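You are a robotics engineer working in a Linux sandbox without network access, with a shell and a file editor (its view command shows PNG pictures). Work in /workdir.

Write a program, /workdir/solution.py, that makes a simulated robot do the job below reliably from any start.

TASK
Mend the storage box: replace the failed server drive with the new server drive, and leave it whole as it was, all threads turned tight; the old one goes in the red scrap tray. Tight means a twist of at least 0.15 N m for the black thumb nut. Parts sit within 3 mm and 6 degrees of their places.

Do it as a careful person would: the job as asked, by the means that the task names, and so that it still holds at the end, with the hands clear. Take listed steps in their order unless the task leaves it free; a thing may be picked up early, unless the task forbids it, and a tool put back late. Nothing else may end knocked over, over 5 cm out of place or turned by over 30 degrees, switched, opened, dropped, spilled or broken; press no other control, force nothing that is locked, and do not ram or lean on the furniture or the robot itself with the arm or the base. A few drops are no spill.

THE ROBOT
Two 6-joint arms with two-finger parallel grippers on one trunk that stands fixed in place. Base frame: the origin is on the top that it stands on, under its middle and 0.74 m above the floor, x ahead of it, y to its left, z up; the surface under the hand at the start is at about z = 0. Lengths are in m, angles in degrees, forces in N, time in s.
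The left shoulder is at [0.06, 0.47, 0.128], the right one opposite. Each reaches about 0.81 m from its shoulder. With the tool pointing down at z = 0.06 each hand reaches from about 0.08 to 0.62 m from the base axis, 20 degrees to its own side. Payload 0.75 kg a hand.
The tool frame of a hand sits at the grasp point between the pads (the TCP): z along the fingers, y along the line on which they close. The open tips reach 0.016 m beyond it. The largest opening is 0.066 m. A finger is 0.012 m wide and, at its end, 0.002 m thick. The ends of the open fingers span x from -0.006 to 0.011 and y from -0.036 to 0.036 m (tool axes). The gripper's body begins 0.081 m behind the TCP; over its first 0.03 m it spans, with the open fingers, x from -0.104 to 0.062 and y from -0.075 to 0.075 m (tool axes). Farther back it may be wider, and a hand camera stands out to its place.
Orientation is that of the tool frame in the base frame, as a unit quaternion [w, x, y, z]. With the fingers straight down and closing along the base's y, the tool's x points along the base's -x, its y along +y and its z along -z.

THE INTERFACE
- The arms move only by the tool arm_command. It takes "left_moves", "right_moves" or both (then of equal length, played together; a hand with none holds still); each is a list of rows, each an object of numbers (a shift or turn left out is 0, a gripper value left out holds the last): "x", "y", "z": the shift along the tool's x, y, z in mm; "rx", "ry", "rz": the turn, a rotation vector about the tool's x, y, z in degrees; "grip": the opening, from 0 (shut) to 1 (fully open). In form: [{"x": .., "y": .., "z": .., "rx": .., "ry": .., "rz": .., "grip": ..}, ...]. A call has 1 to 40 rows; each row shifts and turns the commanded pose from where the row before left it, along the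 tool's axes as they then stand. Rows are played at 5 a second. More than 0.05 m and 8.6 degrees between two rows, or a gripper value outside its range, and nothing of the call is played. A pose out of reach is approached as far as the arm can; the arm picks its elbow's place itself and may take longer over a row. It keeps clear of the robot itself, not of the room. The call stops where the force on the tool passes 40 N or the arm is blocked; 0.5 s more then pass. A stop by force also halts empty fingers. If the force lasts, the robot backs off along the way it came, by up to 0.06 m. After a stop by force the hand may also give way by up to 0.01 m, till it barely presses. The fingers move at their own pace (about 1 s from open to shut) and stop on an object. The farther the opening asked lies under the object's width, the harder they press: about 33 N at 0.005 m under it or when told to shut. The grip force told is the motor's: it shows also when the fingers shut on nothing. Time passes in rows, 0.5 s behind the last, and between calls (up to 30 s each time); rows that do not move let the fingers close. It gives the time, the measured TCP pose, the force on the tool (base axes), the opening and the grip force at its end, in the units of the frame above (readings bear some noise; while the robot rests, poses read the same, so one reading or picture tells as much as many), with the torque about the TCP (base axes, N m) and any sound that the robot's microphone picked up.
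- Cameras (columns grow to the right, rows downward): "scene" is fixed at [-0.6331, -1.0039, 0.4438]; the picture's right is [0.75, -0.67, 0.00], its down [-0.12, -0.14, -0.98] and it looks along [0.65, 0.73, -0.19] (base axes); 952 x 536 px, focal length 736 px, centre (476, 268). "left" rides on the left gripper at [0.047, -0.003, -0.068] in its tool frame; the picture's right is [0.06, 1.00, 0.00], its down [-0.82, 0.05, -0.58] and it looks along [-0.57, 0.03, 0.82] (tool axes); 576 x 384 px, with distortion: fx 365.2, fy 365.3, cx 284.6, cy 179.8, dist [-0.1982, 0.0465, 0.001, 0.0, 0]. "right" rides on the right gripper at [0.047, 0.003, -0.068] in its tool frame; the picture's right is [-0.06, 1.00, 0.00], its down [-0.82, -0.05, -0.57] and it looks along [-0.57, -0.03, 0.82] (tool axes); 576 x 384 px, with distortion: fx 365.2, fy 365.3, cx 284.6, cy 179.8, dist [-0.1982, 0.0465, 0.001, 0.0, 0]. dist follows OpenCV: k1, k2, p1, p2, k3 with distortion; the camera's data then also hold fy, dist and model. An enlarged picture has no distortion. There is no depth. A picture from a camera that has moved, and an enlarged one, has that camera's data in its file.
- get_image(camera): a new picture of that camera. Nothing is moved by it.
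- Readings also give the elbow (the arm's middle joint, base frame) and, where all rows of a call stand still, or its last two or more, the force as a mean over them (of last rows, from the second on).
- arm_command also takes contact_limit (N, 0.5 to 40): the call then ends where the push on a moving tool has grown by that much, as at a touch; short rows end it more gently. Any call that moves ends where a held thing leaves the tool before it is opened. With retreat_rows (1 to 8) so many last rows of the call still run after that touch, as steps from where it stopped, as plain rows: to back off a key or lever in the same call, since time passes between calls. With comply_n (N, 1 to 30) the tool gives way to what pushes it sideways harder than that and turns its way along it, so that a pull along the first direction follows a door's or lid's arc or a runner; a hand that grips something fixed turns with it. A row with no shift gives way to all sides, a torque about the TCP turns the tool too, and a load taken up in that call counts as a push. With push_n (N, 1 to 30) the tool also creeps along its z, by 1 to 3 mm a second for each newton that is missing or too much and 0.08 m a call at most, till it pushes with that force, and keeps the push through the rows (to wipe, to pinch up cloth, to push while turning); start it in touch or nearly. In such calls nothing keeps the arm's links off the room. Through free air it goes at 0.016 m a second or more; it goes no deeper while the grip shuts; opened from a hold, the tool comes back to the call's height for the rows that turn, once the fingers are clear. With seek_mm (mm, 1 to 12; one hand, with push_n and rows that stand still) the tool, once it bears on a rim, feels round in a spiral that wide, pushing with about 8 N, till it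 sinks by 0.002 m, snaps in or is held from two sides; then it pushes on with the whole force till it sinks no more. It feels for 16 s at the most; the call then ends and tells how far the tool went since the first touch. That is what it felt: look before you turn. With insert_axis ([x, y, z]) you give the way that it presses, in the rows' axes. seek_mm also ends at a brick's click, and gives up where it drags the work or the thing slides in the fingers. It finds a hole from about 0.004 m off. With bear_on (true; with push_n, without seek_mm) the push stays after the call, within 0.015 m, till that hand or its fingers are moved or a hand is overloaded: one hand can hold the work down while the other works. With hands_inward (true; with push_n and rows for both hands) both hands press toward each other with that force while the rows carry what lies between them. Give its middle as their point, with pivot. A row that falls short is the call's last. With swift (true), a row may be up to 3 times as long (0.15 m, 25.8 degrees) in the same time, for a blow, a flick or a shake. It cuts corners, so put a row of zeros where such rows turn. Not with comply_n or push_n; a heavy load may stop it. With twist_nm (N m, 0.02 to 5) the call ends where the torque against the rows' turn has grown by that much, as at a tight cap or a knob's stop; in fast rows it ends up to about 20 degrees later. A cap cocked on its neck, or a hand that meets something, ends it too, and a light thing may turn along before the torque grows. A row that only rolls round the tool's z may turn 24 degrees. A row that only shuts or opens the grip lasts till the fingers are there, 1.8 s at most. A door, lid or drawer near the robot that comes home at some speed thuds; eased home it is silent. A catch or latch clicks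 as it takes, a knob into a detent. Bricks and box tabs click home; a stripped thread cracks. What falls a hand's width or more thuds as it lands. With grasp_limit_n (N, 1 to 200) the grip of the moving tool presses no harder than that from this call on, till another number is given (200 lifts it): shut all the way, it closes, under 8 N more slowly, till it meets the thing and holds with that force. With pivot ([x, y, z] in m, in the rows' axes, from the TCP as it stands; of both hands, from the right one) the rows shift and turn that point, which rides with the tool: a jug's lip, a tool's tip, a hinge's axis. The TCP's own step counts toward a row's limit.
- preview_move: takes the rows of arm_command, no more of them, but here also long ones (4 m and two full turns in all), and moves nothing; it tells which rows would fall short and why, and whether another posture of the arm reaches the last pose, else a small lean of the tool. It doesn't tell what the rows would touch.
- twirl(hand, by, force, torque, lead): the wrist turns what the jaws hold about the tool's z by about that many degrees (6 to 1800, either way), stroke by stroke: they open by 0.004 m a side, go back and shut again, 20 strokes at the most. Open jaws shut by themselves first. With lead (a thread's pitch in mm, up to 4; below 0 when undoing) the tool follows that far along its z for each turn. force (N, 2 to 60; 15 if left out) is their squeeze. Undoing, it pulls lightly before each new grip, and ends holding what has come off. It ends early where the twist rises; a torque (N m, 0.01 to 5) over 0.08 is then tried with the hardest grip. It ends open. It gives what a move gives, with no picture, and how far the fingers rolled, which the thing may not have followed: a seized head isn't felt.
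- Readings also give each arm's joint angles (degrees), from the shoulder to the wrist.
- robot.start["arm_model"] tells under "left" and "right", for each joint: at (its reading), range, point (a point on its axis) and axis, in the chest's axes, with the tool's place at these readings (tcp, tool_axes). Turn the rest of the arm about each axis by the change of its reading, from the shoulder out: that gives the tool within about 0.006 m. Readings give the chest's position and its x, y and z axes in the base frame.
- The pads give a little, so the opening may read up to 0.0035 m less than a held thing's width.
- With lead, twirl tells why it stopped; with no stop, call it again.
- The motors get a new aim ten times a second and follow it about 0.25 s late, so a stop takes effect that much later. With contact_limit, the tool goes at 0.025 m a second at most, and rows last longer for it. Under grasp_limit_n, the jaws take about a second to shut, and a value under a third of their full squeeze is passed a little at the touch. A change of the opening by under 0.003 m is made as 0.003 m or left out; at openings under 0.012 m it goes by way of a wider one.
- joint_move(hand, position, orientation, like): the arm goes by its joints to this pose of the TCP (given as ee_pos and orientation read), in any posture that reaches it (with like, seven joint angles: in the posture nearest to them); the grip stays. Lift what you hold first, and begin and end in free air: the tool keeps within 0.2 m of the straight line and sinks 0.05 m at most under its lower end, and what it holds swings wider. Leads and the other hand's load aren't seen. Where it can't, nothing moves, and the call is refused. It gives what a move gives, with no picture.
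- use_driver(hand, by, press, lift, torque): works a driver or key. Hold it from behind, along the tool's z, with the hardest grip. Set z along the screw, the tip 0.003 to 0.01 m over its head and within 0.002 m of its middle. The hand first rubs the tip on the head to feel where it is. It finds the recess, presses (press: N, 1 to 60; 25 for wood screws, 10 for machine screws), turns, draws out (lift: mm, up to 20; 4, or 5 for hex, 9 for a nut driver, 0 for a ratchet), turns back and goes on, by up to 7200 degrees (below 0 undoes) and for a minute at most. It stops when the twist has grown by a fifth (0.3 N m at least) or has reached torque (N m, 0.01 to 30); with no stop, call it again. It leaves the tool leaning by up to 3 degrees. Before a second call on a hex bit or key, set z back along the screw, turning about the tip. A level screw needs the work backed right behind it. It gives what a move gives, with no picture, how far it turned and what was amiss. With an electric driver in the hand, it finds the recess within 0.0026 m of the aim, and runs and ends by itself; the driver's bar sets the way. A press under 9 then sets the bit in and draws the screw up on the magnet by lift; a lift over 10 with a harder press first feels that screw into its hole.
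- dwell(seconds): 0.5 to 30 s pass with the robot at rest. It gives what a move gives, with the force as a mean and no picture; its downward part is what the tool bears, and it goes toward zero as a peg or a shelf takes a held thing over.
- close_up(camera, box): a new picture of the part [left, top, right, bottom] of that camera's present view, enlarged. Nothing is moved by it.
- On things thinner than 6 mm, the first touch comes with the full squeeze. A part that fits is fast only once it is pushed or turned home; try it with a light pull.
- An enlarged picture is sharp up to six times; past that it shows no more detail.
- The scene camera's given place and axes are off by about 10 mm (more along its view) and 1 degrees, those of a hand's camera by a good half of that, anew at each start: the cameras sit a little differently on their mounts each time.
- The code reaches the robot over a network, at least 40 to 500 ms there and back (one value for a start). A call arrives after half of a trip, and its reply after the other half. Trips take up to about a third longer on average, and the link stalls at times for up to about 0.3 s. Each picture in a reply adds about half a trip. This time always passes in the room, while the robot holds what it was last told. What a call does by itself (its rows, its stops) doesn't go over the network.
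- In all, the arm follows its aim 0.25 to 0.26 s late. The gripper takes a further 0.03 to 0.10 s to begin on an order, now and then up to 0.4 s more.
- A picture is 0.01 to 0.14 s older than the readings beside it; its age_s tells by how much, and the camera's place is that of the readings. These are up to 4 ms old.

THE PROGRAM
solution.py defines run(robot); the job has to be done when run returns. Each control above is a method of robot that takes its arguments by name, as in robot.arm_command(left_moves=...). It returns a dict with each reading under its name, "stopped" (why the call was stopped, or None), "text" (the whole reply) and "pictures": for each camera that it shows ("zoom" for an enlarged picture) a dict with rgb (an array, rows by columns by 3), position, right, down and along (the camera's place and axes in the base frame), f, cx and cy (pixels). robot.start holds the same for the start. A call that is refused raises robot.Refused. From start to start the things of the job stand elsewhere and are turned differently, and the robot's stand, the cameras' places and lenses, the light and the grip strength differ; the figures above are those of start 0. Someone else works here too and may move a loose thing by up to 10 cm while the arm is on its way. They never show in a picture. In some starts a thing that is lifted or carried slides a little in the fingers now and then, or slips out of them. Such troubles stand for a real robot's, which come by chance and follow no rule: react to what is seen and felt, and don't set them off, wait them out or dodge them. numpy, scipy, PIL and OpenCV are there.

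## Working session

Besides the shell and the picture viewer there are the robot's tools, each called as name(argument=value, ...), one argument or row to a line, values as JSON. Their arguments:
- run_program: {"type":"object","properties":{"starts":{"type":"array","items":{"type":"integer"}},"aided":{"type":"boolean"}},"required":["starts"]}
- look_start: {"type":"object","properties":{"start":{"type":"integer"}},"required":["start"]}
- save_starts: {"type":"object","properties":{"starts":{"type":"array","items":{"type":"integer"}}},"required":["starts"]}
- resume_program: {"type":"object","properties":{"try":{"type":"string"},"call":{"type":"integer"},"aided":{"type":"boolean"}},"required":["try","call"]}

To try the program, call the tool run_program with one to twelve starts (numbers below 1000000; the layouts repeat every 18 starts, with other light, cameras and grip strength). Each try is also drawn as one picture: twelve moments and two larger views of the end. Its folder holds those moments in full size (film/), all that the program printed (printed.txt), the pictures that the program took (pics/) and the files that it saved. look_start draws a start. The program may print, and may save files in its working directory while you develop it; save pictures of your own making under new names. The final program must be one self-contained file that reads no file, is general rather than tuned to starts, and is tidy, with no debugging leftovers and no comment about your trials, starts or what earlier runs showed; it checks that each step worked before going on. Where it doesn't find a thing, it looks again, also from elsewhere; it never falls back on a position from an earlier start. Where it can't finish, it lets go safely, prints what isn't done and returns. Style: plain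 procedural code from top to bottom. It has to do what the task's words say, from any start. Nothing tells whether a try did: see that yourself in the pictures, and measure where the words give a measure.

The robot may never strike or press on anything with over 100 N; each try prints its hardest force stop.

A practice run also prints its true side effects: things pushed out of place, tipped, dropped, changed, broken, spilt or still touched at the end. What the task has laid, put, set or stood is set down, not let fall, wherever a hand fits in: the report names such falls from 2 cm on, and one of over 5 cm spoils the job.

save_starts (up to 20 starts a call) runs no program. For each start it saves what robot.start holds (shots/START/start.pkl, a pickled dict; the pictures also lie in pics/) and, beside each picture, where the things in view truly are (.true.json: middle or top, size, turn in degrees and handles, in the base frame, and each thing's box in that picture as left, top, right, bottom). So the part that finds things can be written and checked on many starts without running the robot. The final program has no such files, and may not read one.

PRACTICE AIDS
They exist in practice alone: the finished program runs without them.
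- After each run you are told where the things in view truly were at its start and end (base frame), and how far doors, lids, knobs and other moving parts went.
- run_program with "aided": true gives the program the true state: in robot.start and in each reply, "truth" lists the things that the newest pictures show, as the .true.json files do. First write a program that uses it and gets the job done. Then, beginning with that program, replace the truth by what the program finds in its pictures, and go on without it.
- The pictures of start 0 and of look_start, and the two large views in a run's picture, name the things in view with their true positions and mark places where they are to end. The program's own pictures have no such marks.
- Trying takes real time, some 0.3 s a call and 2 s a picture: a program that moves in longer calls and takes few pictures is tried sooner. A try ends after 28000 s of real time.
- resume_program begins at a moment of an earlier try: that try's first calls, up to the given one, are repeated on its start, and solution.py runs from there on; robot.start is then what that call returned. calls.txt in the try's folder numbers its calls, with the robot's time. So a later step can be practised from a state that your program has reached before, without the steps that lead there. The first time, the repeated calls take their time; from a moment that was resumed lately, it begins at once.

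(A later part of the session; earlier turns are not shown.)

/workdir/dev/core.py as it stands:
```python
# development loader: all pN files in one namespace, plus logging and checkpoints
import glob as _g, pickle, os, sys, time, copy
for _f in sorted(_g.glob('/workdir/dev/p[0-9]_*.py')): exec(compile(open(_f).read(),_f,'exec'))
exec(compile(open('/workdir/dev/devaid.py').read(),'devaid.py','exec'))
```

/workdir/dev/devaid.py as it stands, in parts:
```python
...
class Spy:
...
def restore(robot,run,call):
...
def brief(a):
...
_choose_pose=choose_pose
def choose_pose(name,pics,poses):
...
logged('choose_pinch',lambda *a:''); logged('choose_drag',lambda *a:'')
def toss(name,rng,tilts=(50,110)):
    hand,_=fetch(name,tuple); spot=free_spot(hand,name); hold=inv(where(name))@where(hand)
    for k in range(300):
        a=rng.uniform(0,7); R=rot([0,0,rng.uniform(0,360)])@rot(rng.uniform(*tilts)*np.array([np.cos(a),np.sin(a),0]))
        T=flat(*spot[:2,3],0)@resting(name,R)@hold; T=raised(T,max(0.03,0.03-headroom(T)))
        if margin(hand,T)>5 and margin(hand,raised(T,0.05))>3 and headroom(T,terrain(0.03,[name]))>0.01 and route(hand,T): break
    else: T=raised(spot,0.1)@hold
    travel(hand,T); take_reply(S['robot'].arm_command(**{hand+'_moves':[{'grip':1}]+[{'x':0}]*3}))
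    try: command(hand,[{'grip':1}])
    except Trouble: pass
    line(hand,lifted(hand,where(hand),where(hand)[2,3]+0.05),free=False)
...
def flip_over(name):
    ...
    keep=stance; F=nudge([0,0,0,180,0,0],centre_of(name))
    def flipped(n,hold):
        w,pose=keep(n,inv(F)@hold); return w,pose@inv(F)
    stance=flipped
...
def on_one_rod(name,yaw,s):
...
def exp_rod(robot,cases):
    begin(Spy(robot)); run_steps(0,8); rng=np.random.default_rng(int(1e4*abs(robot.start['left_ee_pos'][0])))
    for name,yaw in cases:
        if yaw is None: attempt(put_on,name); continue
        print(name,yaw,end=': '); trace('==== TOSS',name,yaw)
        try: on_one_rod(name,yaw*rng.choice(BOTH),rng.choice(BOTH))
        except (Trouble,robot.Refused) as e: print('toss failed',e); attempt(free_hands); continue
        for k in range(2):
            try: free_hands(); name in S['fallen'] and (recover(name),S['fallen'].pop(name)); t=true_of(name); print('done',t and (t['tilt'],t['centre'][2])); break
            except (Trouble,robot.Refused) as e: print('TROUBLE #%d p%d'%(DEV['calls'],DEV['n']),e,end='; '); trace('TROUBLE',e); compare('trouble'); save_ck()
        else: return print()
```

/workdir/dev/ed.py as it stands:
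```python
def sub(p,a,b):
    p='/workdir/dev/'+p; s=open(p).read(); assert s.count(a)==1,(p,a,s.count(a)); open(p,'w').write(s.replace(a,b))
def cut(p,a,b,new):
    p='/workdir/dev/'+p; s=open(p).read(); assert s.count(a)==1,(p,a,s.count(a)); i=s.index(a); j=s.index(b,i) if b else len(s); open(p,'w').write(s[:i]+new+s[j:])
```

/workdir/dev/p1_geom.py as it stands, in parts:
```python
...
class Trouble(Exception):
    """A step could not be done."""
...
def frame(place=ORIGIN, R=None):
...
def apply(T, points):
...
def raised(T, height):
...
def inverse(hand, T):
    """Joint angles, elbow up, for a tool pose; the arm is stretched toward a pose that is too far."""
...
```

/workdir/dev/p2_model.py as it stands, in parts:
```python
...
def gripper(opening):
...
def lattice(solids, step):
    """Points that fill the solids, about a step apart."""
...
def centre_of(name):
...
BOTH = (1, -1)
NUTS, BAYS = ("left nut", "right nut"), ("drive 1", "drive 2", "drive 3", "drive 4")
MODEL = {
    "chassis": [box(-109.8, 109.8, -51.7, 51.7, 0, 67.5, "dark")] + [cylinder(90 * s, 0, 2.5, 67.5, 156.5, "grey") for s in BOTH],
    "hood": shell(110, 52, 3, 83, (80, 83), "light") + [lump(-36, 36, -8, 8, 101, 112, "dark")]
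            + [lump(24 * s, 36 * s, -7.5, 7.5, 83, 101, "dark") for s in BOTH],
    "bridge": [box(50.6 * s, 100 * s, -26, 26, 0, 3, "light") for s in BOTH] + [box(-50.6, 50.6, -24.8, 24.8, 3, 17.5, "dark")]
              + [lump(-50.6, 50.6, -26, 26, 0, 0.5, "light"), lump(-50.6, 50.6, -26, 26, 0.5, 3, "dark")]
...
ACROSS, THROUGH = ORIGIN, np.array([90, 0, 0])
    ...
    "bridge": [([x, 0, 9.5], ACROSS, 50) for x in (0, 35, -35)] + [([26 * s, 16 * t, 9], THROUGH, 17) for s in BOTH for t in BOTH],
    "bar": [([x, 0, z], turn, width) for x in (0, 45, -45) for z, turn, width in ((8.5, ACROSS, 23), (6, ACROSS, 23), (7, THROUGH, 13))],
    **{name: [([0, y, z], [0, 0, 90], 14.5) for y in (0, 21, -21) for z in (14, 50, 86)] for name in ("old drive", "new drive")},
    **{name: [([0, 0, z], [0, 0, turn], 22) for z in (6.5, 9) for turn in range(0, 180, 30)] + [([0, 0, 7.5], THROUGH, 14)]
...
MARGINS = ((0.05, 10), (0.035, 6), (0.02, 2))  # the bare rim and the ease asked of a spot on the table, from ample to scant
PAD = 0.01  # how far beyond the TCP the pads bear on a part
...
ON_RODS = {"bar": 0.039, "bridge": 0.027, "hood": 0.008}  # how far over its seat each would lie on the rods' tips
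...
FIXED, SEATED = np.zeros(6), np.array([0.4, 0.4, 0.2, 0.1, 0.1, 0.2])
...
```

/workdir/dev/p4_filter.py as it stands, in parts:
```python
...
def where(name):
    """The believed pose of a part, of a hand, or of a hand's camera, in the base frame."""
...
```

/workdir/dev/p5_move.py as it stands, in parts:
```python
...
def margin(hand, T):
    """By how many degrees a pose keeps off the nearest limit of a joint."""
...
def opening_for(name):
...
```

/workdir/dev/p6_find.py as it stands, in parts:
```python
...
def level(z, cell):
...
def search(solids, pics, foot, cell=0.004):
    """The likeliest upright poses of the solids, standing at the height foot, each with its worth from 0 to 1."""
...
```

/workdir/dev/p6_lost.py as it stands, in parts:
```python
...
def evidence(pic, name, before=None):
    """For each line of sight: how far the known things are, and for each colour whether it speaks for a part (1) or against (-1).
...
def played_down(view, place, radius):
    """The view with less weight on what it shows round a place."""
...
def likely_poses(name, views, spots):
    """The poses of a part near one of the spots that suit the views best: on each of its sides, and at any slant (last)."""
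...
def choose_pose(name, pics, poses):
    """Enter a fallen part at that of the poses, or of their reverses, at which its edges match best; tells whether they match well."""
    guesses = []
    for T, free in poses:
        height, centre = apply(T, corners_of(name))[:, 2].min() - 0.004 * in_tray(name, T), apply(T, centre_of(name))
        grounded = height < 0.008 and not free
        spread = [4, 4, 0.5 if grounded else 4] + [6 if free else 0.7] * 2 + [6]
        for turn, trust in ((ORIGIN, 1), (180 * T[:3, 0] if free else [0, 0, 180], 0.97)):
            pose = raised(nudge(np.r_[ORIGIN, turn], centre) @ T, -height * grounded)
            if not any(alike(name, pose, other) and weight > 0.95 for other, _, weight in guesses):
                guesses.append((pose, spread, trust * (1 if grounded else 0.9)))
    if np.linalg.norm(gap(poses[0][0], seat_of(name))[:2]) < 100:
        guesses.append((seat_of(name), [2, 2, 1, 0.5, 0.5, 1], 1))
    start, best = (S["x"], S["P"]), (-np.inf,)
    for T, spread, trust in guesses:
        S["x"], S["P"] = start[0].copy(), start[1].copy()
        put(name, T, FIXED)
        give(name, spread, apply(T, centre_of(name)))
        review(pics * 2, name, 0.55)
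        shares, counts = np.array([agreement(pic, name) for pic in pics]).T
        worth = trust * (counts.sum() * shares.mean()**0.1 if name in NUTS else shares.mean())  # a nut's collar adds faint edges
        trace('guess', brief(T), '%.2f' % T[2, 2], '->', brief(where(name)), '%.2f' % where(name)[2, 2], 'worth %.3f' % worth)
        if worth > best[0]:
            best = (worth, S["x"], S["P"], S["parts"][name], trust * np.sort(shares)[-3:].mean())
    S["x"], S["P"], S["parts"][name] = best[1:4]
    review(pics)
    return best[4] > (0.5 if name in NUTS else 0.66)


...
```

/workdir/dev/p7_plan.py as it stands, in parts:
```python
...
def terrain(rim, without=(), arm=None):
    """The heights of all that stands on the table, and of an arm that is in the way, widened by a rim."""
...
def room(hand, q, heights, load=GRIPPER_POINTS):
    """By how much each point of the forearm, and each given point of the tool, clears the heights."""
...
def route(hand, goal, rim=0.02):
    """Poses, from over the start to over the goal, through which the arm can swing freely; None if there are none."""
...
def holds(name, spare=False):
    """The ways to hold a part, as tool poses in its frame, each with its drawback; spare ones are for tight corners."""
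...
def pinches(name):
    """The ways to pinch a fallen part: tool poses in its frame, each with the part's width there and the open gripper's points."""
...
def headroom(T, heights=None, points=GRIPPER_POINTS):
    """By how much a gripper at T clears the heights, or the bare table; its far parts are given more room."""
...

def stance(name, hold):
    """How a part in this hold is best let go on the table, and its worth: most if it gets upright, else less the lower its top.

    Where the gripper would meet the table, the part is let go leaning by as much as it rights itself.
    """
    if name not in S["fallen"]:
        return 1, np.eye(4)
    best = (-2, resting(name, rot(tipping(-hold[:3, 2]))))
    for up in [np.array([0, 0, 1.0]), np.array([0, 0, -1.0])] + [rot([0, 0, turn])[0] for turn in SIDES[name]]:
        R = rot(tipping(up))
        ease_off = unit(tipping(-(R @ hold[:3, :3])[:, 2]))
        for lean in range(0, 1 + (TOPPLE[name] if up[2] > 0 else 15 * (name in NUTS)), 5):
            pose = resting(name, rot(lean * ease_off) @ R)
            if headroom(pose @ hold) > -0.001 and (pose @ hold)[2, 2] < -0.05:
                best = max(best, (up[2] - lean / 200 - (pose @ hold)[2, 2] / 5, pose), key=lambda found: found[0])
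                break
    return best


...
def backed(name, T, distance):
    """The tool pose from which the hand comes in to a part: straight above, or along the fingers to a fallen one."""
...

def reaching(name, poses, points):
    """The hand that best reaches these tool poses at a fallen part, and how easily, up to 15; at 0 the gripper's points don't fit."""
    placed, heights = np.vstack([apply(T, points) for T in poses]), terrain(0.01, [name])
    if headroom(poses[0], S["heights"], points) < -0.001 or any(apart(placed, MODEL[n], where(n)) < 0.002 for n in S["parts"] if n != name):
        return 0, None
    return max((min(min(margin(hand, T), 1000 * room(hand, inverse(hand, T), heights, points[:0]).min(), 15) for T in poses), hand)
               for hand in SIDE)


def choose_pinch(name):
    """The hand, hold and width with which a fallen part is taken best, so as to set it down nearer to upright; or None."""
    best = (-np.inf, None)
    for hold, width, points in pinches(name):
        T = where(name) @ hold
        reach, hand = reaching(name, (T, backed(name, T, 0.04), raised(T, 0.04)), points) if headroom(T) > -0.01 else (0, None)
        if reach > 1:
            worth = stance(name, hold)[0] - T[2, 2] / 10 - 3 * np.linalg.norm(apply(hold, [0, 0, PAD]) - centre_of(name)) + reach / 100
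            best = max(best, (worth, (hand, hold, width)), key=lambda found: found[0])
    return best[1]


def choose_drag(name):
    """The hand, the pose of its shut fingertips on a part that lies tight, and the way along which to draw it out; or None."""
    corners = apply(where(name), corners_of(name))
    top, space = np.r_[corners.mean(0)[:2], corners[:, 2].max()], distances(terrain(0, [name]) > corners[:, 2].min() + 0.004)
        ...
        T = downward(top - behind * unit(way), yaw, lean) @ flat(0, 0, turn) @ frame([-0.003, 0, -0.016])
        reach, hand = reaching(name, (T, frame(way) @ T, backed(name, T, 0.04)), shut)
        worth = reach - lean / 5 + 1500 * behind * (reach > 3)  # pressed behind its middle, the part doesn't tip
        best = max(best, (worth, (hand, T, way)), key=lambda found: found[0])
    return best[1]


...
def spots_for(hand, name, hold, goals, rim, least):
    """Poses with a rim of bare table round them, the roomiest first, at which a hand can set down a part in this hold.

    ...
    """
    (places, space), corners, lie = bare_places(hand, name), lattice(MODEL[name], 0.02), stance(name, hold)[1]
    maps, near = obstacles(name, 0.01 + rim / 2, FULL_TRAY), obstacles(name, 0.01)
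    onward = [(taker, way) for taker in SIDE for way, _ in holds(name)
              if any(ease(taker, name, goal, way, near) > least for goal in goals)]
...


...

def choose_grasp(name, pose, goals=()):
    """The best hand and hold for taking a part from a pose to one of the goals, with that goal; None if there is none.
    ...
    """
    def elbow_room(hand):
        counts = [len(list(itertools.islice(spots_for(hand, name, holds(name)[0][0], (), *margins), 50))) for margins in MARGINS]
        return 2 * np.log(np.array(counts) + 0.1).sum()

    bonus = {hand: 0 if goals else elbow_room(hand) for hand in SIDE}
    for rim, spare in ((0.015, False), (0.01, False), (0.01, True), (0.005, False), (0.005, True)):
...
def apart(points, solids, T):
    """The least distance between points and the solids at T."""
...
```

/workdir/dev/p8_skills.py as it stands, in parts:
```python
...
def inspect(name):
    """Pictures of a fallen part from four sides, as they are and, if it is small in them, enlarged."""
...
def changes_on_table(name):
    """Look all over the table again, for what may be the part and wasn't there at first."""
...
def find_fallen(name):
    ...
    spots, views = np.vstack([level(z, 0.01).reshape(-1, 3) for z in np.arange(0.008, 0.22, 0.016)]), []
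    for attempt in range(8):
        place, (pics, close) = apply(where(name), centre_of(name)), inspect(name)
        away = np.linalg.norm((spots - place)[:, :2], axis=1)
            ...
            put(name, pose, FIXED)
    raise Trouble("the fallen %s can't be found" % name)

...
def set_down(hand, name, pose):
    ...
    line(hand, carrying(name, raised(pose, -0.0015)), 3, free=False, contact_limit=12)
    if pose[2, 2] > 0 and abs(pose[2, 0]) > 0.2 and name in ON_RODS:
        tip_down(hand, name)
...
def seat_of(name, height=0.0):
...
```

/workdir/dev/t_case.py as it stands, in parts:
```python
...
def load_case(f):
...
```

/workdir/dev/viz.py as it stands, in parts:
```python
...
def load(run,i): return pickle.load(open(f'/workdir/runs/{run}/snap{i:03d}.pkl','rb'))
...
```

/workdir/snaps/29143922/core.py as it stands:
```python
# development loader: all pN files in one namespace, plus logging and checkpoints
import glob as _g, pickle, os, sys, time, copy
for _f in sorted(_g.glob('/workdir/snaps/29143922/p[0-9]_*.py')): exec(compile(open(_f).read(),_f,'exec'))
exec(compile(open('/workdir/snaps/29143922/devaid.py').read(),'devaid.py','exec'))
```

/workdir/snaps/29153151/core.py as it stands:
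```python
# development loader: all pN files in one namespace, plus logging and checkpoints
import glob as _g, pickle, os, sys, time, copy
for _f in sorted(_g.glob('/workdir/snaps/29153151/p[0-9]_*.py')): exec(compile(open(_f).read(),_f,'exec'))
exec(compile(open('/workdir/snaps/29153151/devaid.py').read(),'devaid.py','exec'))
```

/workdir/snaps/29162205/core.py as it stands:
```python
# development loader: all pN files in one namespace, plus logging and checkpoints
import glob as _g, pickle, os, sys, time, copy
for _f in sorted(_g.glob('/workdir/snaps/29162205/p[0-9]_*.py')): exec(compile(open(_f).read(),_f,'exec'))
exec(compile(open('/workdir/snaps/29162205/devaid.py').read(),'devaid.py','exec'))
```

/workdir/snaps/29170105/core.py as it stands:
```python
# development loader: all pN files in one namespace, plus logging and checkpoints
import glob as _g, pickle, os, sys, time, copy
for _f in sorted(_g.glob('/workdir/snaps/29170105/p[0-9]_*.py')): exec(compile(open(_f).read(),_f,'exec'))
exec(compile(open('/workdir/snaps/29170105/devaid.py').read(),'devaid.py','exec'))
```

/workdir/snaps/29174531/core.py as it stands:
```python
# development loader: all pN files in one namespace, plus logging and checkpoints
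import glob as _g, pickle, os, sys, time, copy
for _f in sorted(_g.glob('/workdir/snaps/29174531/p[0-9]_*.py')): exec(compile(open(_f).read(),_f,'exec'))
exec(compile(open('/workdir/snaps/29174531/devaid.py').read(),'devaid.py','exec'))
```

```bash
cd /workdir/dev; export OMP_NUM_THREADS=1; f=../runs/062_start136/trace.txt; awk '/FOUND bridge \[p336/,0' $f | grep "FOUND\|choose_pinch\|free_spot\|close_on\|check_hold\|TROUBLE\|TRUTH" | cut -c1-150 | head -8; awk '/FOUND right nut \[p111/,/FOUND right nut \[p120/' $f | grep "FOUND\|choose_pinch\|free_spot\|likely\|guess" | sed 's/np.float64//g' | cut -c1-170; python3 sh.py 062_start136 120,121,122,123,124,125,126,127 4 0.6 0.7
```

```text
   FOUND bridge [p336 ok t6/7 e2] [0.153, -0.022, 0.137]
  = choose_pinch bridge -> right (2 0 20 y180 t0) 0.05  #883
   = close_on right bridge -> None F[1.9 3.6 0.8] w49.1 #892
   = check_hold bridge . -> None off seat [ -5.1 -32.   37.1  -0.8  -0.2 159.1] #895
 TROUBLE there is no free spot for the bridge
 TRUTH trouble chassis[0 1 0] hood[2 0 0] bridge[2 1 1] bar[1 1 0] tray[ 1  2 -1] new drive[1 1 0] left nut[ 4  1 -1] right nut[2 2 0]
 TROUBLE there is no free spot for the bridge
 TRUTH trouble chassis[0 1 0] hood[2 0 0] bridge[2 1 1] bar[1 1 0] tray[ 1  2 -1] new drive[1 1 0] left nut[ 4  1 -1] right nut[2 2 0]
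   FOUND right nut [p111 ok t89/90 e4] [0.268, -0.055, 0.011]
  = choose_pinch right nut -> None  #359
   likely [(25, (-0.2), True), (19, (0.0), False), (19, (0.0), False), (18, (-0.8), False), (14, (-1.0), False), (13, (1.0), False)]
   guess (296 -45 13 y91 t79) -0.19 -> (296 -45 13 y91 t79) -0.19 worth 41.398
   guess (282 -48 10 y91 t79) 0.19 -> (282 -48 10 y91 t79) 0.19 worth 22.361
   guess (297 -45 12 y-78 t90) 0.00 -> (297 -45 12 y-78 t90) 0.00 worth 46.495
   guess (282 -48 12 y102 t90) 0.00 -> (282 -48 12 y102 t90) 0.00 worth 31.917
   guess (297 -50 12 y-102 t90) 0.00 -> (297 -50 12 y-102 t90) 0.00 worth 48.569
   guess (283 -46 12 y78 t90) 0.00 -> (283 -46 12 y78 t90) 0.00 worth 24.025
   FOUND right nut [p120 no t90/0 e8] [0.284, -0.051, 0.008]
```

View /workdir/pics/a.png

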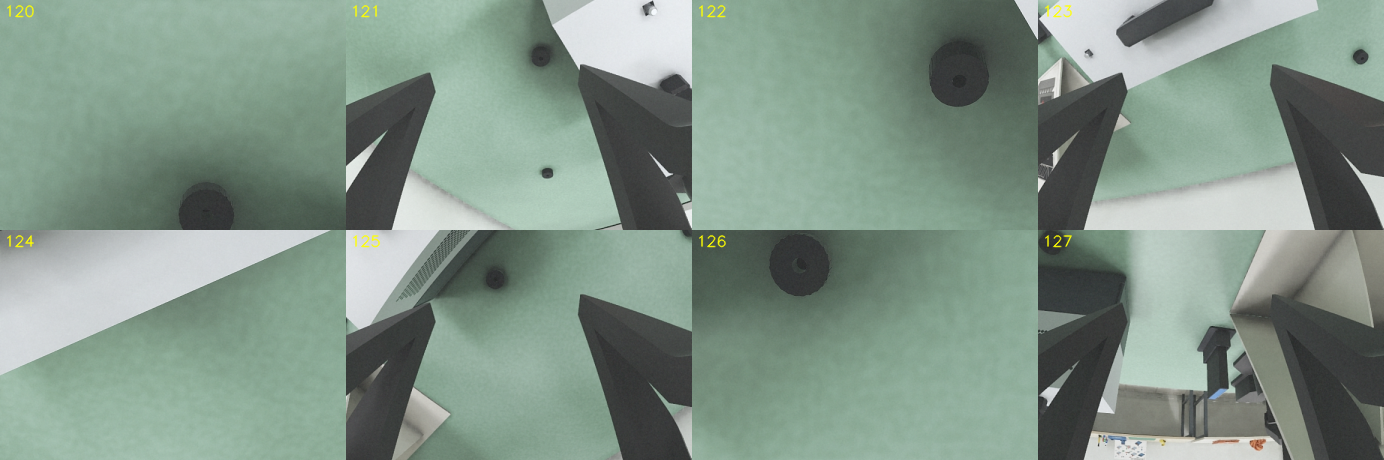

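```bash
cd /workdir/dev; export OMP_NUM_THREADS=1; f=../runs/062_start136/trace.txt; awk '/FOUND right nut \[p120/,/FOUND right nut \[p168/' $f | grep "likely\|travel r.*t[0-9]*) ->" | grep -v "320 y" | sed 's/np.float64//g' | cut -c1-100 | head -14
cat > x2.py <<'E'
from core import *
import core,time
restore(None,'062_start136',895); core.trace=lambda *a:0
name='bridge'; hand='right'; hold=inv(where(name))@where(hand)
print(brief(where(name)),brief(hold),stance(name,hold)[0],brief(stance(name,hold)[1]),{n:brief(where(n)) for n in S['parts'] if not S['parts'][n]['owner']})
for rim,least in MARGINS:
    for h in SIDE:
        sp=list(itertools.islice(spots_for(h,name,hold,(),rim,least),60)); print(rim,h,len(sp),[brief(p) for p in sp[:2]], [bool(route(h,raised(p,0.04)@hold)) for p in sp[:3]] if h==hand else '')
E
python3 x2.py
```

```text
   likely [(16, (0.1), True), (15, (0.0), False), (15, (0.0), False), (13, (1.0), False), (13, (-1.0
   = travel right (382 -191 158 y20 t25) -> None [-0.5 -0.1  1.2] F[-0.3  0.6 -0.2] w65.8 #384
   = travel right (109 -279 264 y-160 t5) -> None [-1.5 -2.6  1.5] F[0.3 0.4 1.8] w65.8 #387
   = travel right (218 -108 264 y100 t5) -> None [-2.3  1.8 -8.4] F[-1.7 -3.1 -2.7] w65.8 #390
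   = travel right (201 -220 294 y160 t15) -> None [-0.2 -0.7  3. ] F[ 0.6  0.1 -0.6] w65.8 #393
   likely [(0, (1.0), False), (0, (0.0), False), (0, (-0.8), False), (0, (-1.0), False), (0, (0.0), 
   likely [(46, (0.2), True), (42, (-0.8), False), (39, (0.0), False), (38, (0.0), False), (32, (1.0
   = travel right (-4 -607 356 y-0 t25) -> None [-0.3  1.3 -3. ] F[ 0.2 -0.5  1. ] w65.8 #449
   = travel right (-14 -660 356 y-20 t25) -> None [ 1.2 -2.5 -3.1] F[ 0.   0.6 -1.9] w65.8 #452
   = travel right (-11 -554 356 y20 t25) -> None [-0.7  2.2  0.4] F[-2.6 -0.7  1. ] w65.8 #455
   = travel right (-14 -660 356 y-20 t25) -> None [ 0.8 -1.6 -0.2] F[ 0.1  2.4 -1.9] w65.8 #458
   likely [(0, (1.0), False), (0, (0.0), False), (0, (-0.8), False), (0, (-1.0), False), (0, (0.0), 
   likely [(32, (-0.1), True), (29, (-0.8), False), (29, (0.0), False), (25, (-1.0), False), (23, (0
   = travel right (249 -127 221 y-80 t15) -> None [-1.   4.1 -5.7] F[1.8 4.3 1. ] w65.8 #463Traceback (most recent call last):
  File "/workdir/dev/x2.py", line 3, in <module>
    restore(None,'062_start136',895); core.trace=lambda *a:0
    ~~~~~~~^^^^^^^^^^^^^^^^^^^^^^^^^
  File "devaid.py", line 34, in restore
    st,dv=pickle.load(open('/workdir/runs/%s/ck_%d.pkl'%(run,call),'rb')); S.clear(); S.update(st); DEV.update(dv); DEV['n']=0; DEV['calls']=call; DEV['depth']=0
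                      ~~~~^^^^^^^^^^^^^^^^^^^^^^^^^^^^^^^^^^^^^^^^^^^^^^
FileNotFoundError: [Errno 2] No such file or directory: '/workdir/runs/062_start136/ck_895.pkl'
```

```bash
cd /workdir/dev; export OMP_NUM_THREADS=1; ls ../runs/062_start136/ck_* | tail -3; sed -i 's/,895)/,896)/' x2.py; python3 x2.py
```

```text
../runs/062_start136/ck_85.pkl
../runs/062_start136/ck_896.pkl
../runs/062_start136/ck_897.pkl
(155 -22 168 y72 t0) (3 0 19 y180 t0) 1.1999959356727332 (-0 -0 -0 y0 t0) {'chassis': '(186 -26 0 y-88 t0)', 'hood': '(450 -141 -0 y-60 t0)', 'left nut': '(408 202 -0 y0 t0)', 'right nut': '(286 -49 0 y-79 t0)', 'tray': '(144 197 -1 y-90 t0)', 'new drive': '(109 -294 4 y-90 t0)', 'holder': '(109 -294 -0 y-90 t0)'}
0.05 left 60 ['(350 360 0 y0 t0)', '(350 360 0 y-30 t0)'] 
0.05 right 0 [] []
0.035 left 60 ['(350 360 0 y0 t0)', '(350 360 0 y30 t0)'] 
0.035 right 0 [] []
0.02 left 60 ['(350 360 0 y0 t0)', '(350 360 0 y30 t0)'] 
0.02 right 0 [] []
```

```bash
cd /workdir/dev; export OMP_NUM_THREADS=1
python3 - <<'E'
from ed import sub,cut
# finder: follow up a near candidate; keep the believed pose as a guess
s=open('p8_skills.py').read()
a=s.index('    for attempt in range(8):\n        place, (pics, close)'); b=s.index('    raise Trouble("the fallen %s can\'t be found" % name)')
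s=s[:a]+'''    for attempt in range(7):
        for _ in range(2):  # what shows aside of where it was sought gets a second look
            place, (pics, close) = apply(where(name), centre_of(name)), inspect(name)
            away = np.linalg.norm((spots - place)[:, :2], axis=1)
            poses = likely_poses(name, [evidence(pic, name) for pic in close] + views * (name not in NUTS), spots[away < 0.05])
            matches = pics and choose_pose(name, close, poses)
            aside = np.linalg.norm(apply(where(name), centre_of(name)) - place)
            if matches and aside < 0.06:
                return
            views += [evidence(pic, name) for pic in pics]
            if aside < 0.02:
                break
        views += changes_on_table(name) if attempt == 1 else []
        views = [played_down(view, place, 0.04 * bool(attempt)) for view in views]
        for pose, _ in likely_poses(name, views, spots[away < (2 if attempt else 0.25)])[:1]:
            put(name, pose, FIXED)
'''+s[b:]
open('p8_skills.py','w').write(s)
sub('p6_lost.py','''    if np.linalg.norm(gap(poses[0][0], seat_of(name))[:2]) < 100:
        guesses.append((seat_of(name), [2, 2, 1, 0.5, 0.5, 1], 1))
''','''    guesses.append((where(name), [2, 2, 1, 2, 2, 2], 0.9))
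    if np.linalg.norm(gap(guesses[0][0], seat_of(name))[:2]) < 100:
        guesses.append((seat_of(name), [2, 2, 1, 0.5, 0.5, 1], 1))
''')
sub('p6_lost.py','''"""Enter a fallen part at that of the poses, or of their reverses, at which its edges match best; tells whether they match well."""''',
 '''"""Enter a fallen part where its edges match best: at one of the poses or their reverses, where it was thought to be, or
    on its seat. Tells whether they match well.
    """''')
# stance with the pinch's own opening; no arc unless the pads stand side by side
sub('p7_plan.py','def stance(name, hold):','def stance(name, hold, points):')
sub('p7_plan.py','''            if headroom(pose @ hold) > -0.001 and (pose @ hold)[2, 2] < -0.05:
                best = max(best, (up[2] - lean / 200 - (pose @ hold)[2, 2] / 5, pose), key=lambda found: found[0])
                break
''','''            T = pose @ hold
            if headroom(T, None, points) > -0.001 and T[2, 2] < -0.05:
                fall = 0 if up[2] <= 0 or side_by_side(T) else apply(pose, centre_of(name))[2] - centre_of(name)[2]
                best = max(best, (up[2] - lean / 200 - T[2, 2] / 5 - 3 * fall, pose), key=lambda found: found[0])
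                break
''')
sub('p7_plan.py','def stance(','''def side_by_side(T):
    """Whether the pads are level with each other, so that a part can tip between them."""
    return abs(T[2, 1]) < 0.2


def stance(''')
sub('p7_plan.py','lattice(MODEL[name], 0.02), stance(name, hold)[1]\n','lattice(MODEL[name], 0.02)\n    lie = stance(name, hold, lattice(gripper(opening_for(name)), 0.01))[1]\n')
sub('p7_plan.py','(places, space), corners, lie = ','(places, space), corners = ')
sub('p8_skills.py','abs(pose[2, 0]) > 0.2 and name in ON_RODS:','abs(pose[2, 0]) > 0.2 and name in ON_RODS and side_by_side(where(hand)):')
sub('p2_model.py','''    "bar": [([x, 0, z], turn, width) for x in (0, 45, -45) for z, turn, width in ((8.5, ACROSS, 23), (6, ACROSS, 23), (7, THROUGH, 13))],
''','''    "bar": [([x, 0, z], ACROSS, 23) for x in (0, 45, -45) for z in (8.5, 6)]
           + [([x, y, 7], THROUGH, 13) for x in (0, 45, -45) for y in (0, 7, -7)],
''')
# both hands are weighed, and one with room to lay the part down is preferred
s=open('p7_plan.py').read()
a=s.index('def reaching('); b=s.index('def choose_drag(')
s=s[:a]+'''def reaching(name, poses, points):
    """The hands that reach these tool poses at a fallen part, each with how easily, up to 15; none if the points don't fit."""
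    placed, others = np.vstack([apply(T, points) for T in poses]), [n for n in S["parts"] if n != name]
    if headroom(poses[0], S["heights"], points) < -0.001 or any(apart(placed, MODEL[n], where(n)) < 0.002 for n in others):
        return []
    heights = terrain(0.01, [name])
    eases = [min(min(margin(hand, T), 1000 * room(hand, inverse(hand, T), heights, points[:0]).min(), 15) for T in poses)
             for hand in SIDE]
    return [(hand, reach) for hand, reach in zip(SIDE, eases) if reach > 1]


def choose_pinch(name):
    """The hand, hold and width with which a fallen part is taken best, so as to set it down nearer to upright; or None."""
    best, bonus = (-np.inf, None), {hand: min(elbow_room(hand, name), 0) / 10 for hand in SIDE}
    for hold, width, points in pinches(name):
        T, off_centre = where(name) @ hold, np.linalg.norm(apply(hold, [0, 0, PAD]) - centre_of(name))
        for hand, reach in reaching(name, (T, backed(name, T, 0.04), raised(T, 0.04)), points) if headroom(T) > -0.01 else ():
            worth = stance(name, hold, points)[0] - T[2, 2] / 10 - 3 * off_centre + reach / 100 + bonus[hand]
            best = max(best, (worth, (hand, hold, width)), key=lambda found: found[0])
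    return best[1]


'''+s[b:]
open('p7_plan.py','w').write(s)
sub('p7_plan.py','''        reach, hand = reaching(name, (T, frame(way) @ T, backed(name, T, 0.04)), shut)
        worth = reach - lean / 5 + 1500 * behind * (reach > 3)  # pressed behind its middle, the part doesn't tip
        best = max(best, (worth, (hand, T, way)), key=lambda found: found[0])
''','''        for hand, reach in reaching(name, (T, frame(way) @ T, backed(name, T, 0.04)), shut):
            worth = reach - lean / 5 + 1500 * behind * (reach > 3)  # pressed behind its middle, the part doesn't tip
            best = max(best, (worth, (hand, T, way)), key=lambda found: found[0])
''')
sub('p7_plan.py','''    def elbow_room(hand):
        counts = [len(list(itertools.islice(spots_for(hand, name, holds(name)[0][0], (), *margins), 50))) for margins in MARGINS]
        return 2 * np.log(np.array(counts) + 0.1).sum()

    bonus = {hand: 0 if goals else elbow_room(hand) for hand in SIDE}''','''    bonus = {hand: 0 if goals else elbow_room(hand, name) for hand in SIDE}''')
sub('p7_plan.py','def choose_grasp(','''def elbow_room(hand, name):
    """A measure of the room that a hand has for laying a part down; below 0 there is little or none."""
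    counts = [len(list(itertools.islice(spots_for(hand, name, holds(name)[0][0], (), *margins), 50))) for margins in MARGINS]
    return 2 * np.log(np.array(counts) + 0.1).sum()


def choose_grasp(''')
sub('devaid.py','''    def flipped(n,hold):
        w,pose=keep(n,inv(F)@hold);''','''    def flipped(n,hold,pts):
        w,pose=keep(n,inv(F)@hold,pts);''')
sub('devaid.py','def toss(name,rng,tilts=(50,110)):','def toss(name,rng,tilts=(50,110),axis=None):')
sub('devaid.py','a=rng.uniform(0,7); R=','a=rng.uniform(0,7) if axis is None else axis+np.pi*rng.integers(2); R=')
sub('devaid.py','''        try: on_one_rod(name,yaw*rng.choice(BOTH),rng.choice(BOTH))''','''        try: on_one_rod(name,yaw*rng.choice(BOTH),rng.choice(BOTH)) if yaw else toss(name,rng,(72,88),0)''')
E
cat > x2.py <<'E'
from core import *
import core,time
core.trace=lambda *a:0
for run,n,name in (('062_start126',153,'bar'),('062_start126',162,'bar'),('062_start136',336,'bridge'),('052_start83',295,'bar'),('052_start85',340,'bridge'),('052_start82',554,'hood'),('052_start83',453,'hood'),('056_start94',55,'left nut'),('056_start94',68,'left nut')):
    from t_case import load_case
    name,pics,t=load_case('/workdir/runs/%s/case%03d.pkl'%(run,n)); st=pickle.load(open('/workdir/runs/%s/case%03d.pkl'%(run,n),'rb'))
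    core._choose_pose(name,pics,st[2]); S.setdefault('barred',[]); t0=time.time(); c=choose_pinch(name)
    if not c: print(run,name,'none'); continue
    w,pose=stance(name,c[1],lattice(gripper(min(c[2]+0.018,0.066)),0.01))
    print(run[4:],name,'z %.2f'%where(name)[2,2],c[0],(apply(c[1],[0,0,PAD])*1000).round(),c[2],'-> z %.2f x %.2f'%(pose[2,2],pose[2,0]),'centre %.0f'%(1000*apply(pose,centre_of(name))[2]),'sbs',side_by_side(pose@c[1]),'%.0fs'%(time.time()-t0),flush=True)
E
python3 x2.py
```

```text
start126 bar z -0.02 left [-2. -0.  7.] 0.013 -> z 0.77 x -0.10 centre 22 sbs False 3s
start126 bar z -0.00 left [ 2. -0.  7.] 0.013 -> z 0.77 x 0.10 centre 22 sbs False 4s
start136 bridge z 0.99 left [ 2.  0. 10.] 0.05 -> z 1.00 x 0.00 centre 9 sbs True 3sTraceback (most recent call last):
  File "/workdir/dev/x2.py", line 7, in <module>
    core._choose_pose(name,pics,st[2]); S.setdefault('barred',[]); t0=time.time(); c=choose_pinch(name)
    ~~~~~~~~~~~~~~~~~^^^^^^^^^^^^^^^^^
  File "/workdir/dev/p6_lost.py", line 135, in choose_pose
    for T, free in poses:
        ^^^^^^^
ValueError: too many values to unpack (expected 2)
```

```bash
cd /workdir/dev; export OMP_NUM_THREADS=1
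python3 - <<'E'
from ed import sub,cut
sub('p6_lost.py','''    guesses.append((where(name), [2, 2, 1, 2, 2, 2], 0.9))
''','')
sub('p6_lost.py','''    for T, free in poses:
        height''','''    for T, free in poses + [(where(name), True)]:
        height''')
sub('p6_lost.py','''at one of the poses or their reverses, where it was thought to be, or
    on its seat. Tells whether they match well.''','''at one of the poses or where it was thought to be, either way
    round, or on its seat. Tells whether they match well.''')
sub('x2.py',"core._choose_pose(name,pics,st[2]);","spots=np.vstack([level(z, 0.01).reshape(-1, 3) for z in np.arange(0.008, 0.22, 0.016)]); near=np.linalg.norm((spots - apply(where(name), centre_of(name)))[:, :2], axis=1) < 0.05; core._choose_pose(name,pics,likely_poses(name,[evidence(p,name) for p in pics],spots[near]));")
sub('x2.py',"(('062_start126',153,'bar'),('062_start126',162,'bar'),","(('062_start134',166,'bridge'),")
E
python3 x2.py > /tmp/c1.txt 2>&1 & timeout 500 python3 t_case.py '0[56][0126]' nut > /tmp/c2.txt 2>&1; wait; cat /tmp/c1.txt; python3 - <<'E'
import re
n=0
for l in open('/tmp/c2.txt'):
    m=re.search(r' (ok|NO) .*tilt (\d+)/(\d+)',l); n+=1
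    if not m or m.group(1)=='NO' or abs(int(m.group(2))-int(m.group(3)))>12: print(l[:130].rstrip())
print(n,'nut cases')
E
```

```text
start134 bridge z 0.99 right [ 2.  0. 10.] 0.05 -> z 1.00 x 0.00 centre 9 sbs True 5s
start136 bridge z 0.99 left [ 2.  0. 10.] 0.05 -> z 1.00 x 0.00 centre 9 sbs True 5s
start83 bar z -1.00 right [ 2. -0.  7.] 0.023 -> z 0.50 x 0.87 centre 89 sbs True 2s
start85 bridge z -1.00 right [-2.  0. 11.] 0.05 -> z 0.50 x -0.87 centre 91 sbs True 4s
start82 hood z 0.00 left [  2.  -0. 106.] 0.014 -> z 1.00 x 0.00 centre 56 sbs False 2s
start83 hood z -0.83 right [ 1. 50. 16.] 0.002 -> z 0.00 x 1.00 centre 110 sbs True 1s
start94 left nut z -0.00 left [-1. -0. 10.] 0.022 -> z 1.00 x 0.00 centre 8 sbs True 9s
start94 left nut z -1.00 left [ 1. -1.  5.] 0.022 -> z 0.00 x -0.50 centre 12 sbs True 15s
056_97:060 left nut NO  tilt 180/0 [-2.1252 -1.0666 -0.4627] agree [34 31 55 33] 8s
061_124:180 right nut ok  tilt 180/0 [0.3235 2.2272 3.3728] agree [51 64 61 64] 13s
061_124:206 right nut ok  tilt 180/0 [4.0624 2.2213 0.4531] agree [70 62 64 63] 9s
062_136:095 right nut NO  tilt 180/90 [-2.4089  1.4671 -3.4627] agree [15  7  9 27] 7s
062_136:120 right nut NO  tilt 90/0 [5.8505 3.0126 3.9   ] agree [24 23 30 22] 5s
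062_136:168 right nut NO  tilt 90/0 [-35.4698 -49.9072   3.9   ] agree [28  2  1  2] 6s
062_136:248 right nut ok  tilt 180/0 [1.17   1.572  0.1849] agree [66 56 73 65] 8s
52 nut cases
```

```bash
cd /workdir; ls; wc -l dev/p*.py
```

```text
dev
pics
runs
safe_01.py
safe_02.py
shots
snaps
solution.py
start0
   133 dev/p1_geom.py
   148 dev/p2_model.py
   217 dev/p3_see.py
   159 dev/p4_filter.py
   192 dev/p5_move.py
   159 dev/p6_find.py
   170 dev/p6_lost.py
   362 dev/p7_plan.py
   680 dev/p8_skills.py
   111 dev/p9_job.py
    10 dev/plot.py
  2341 total
```

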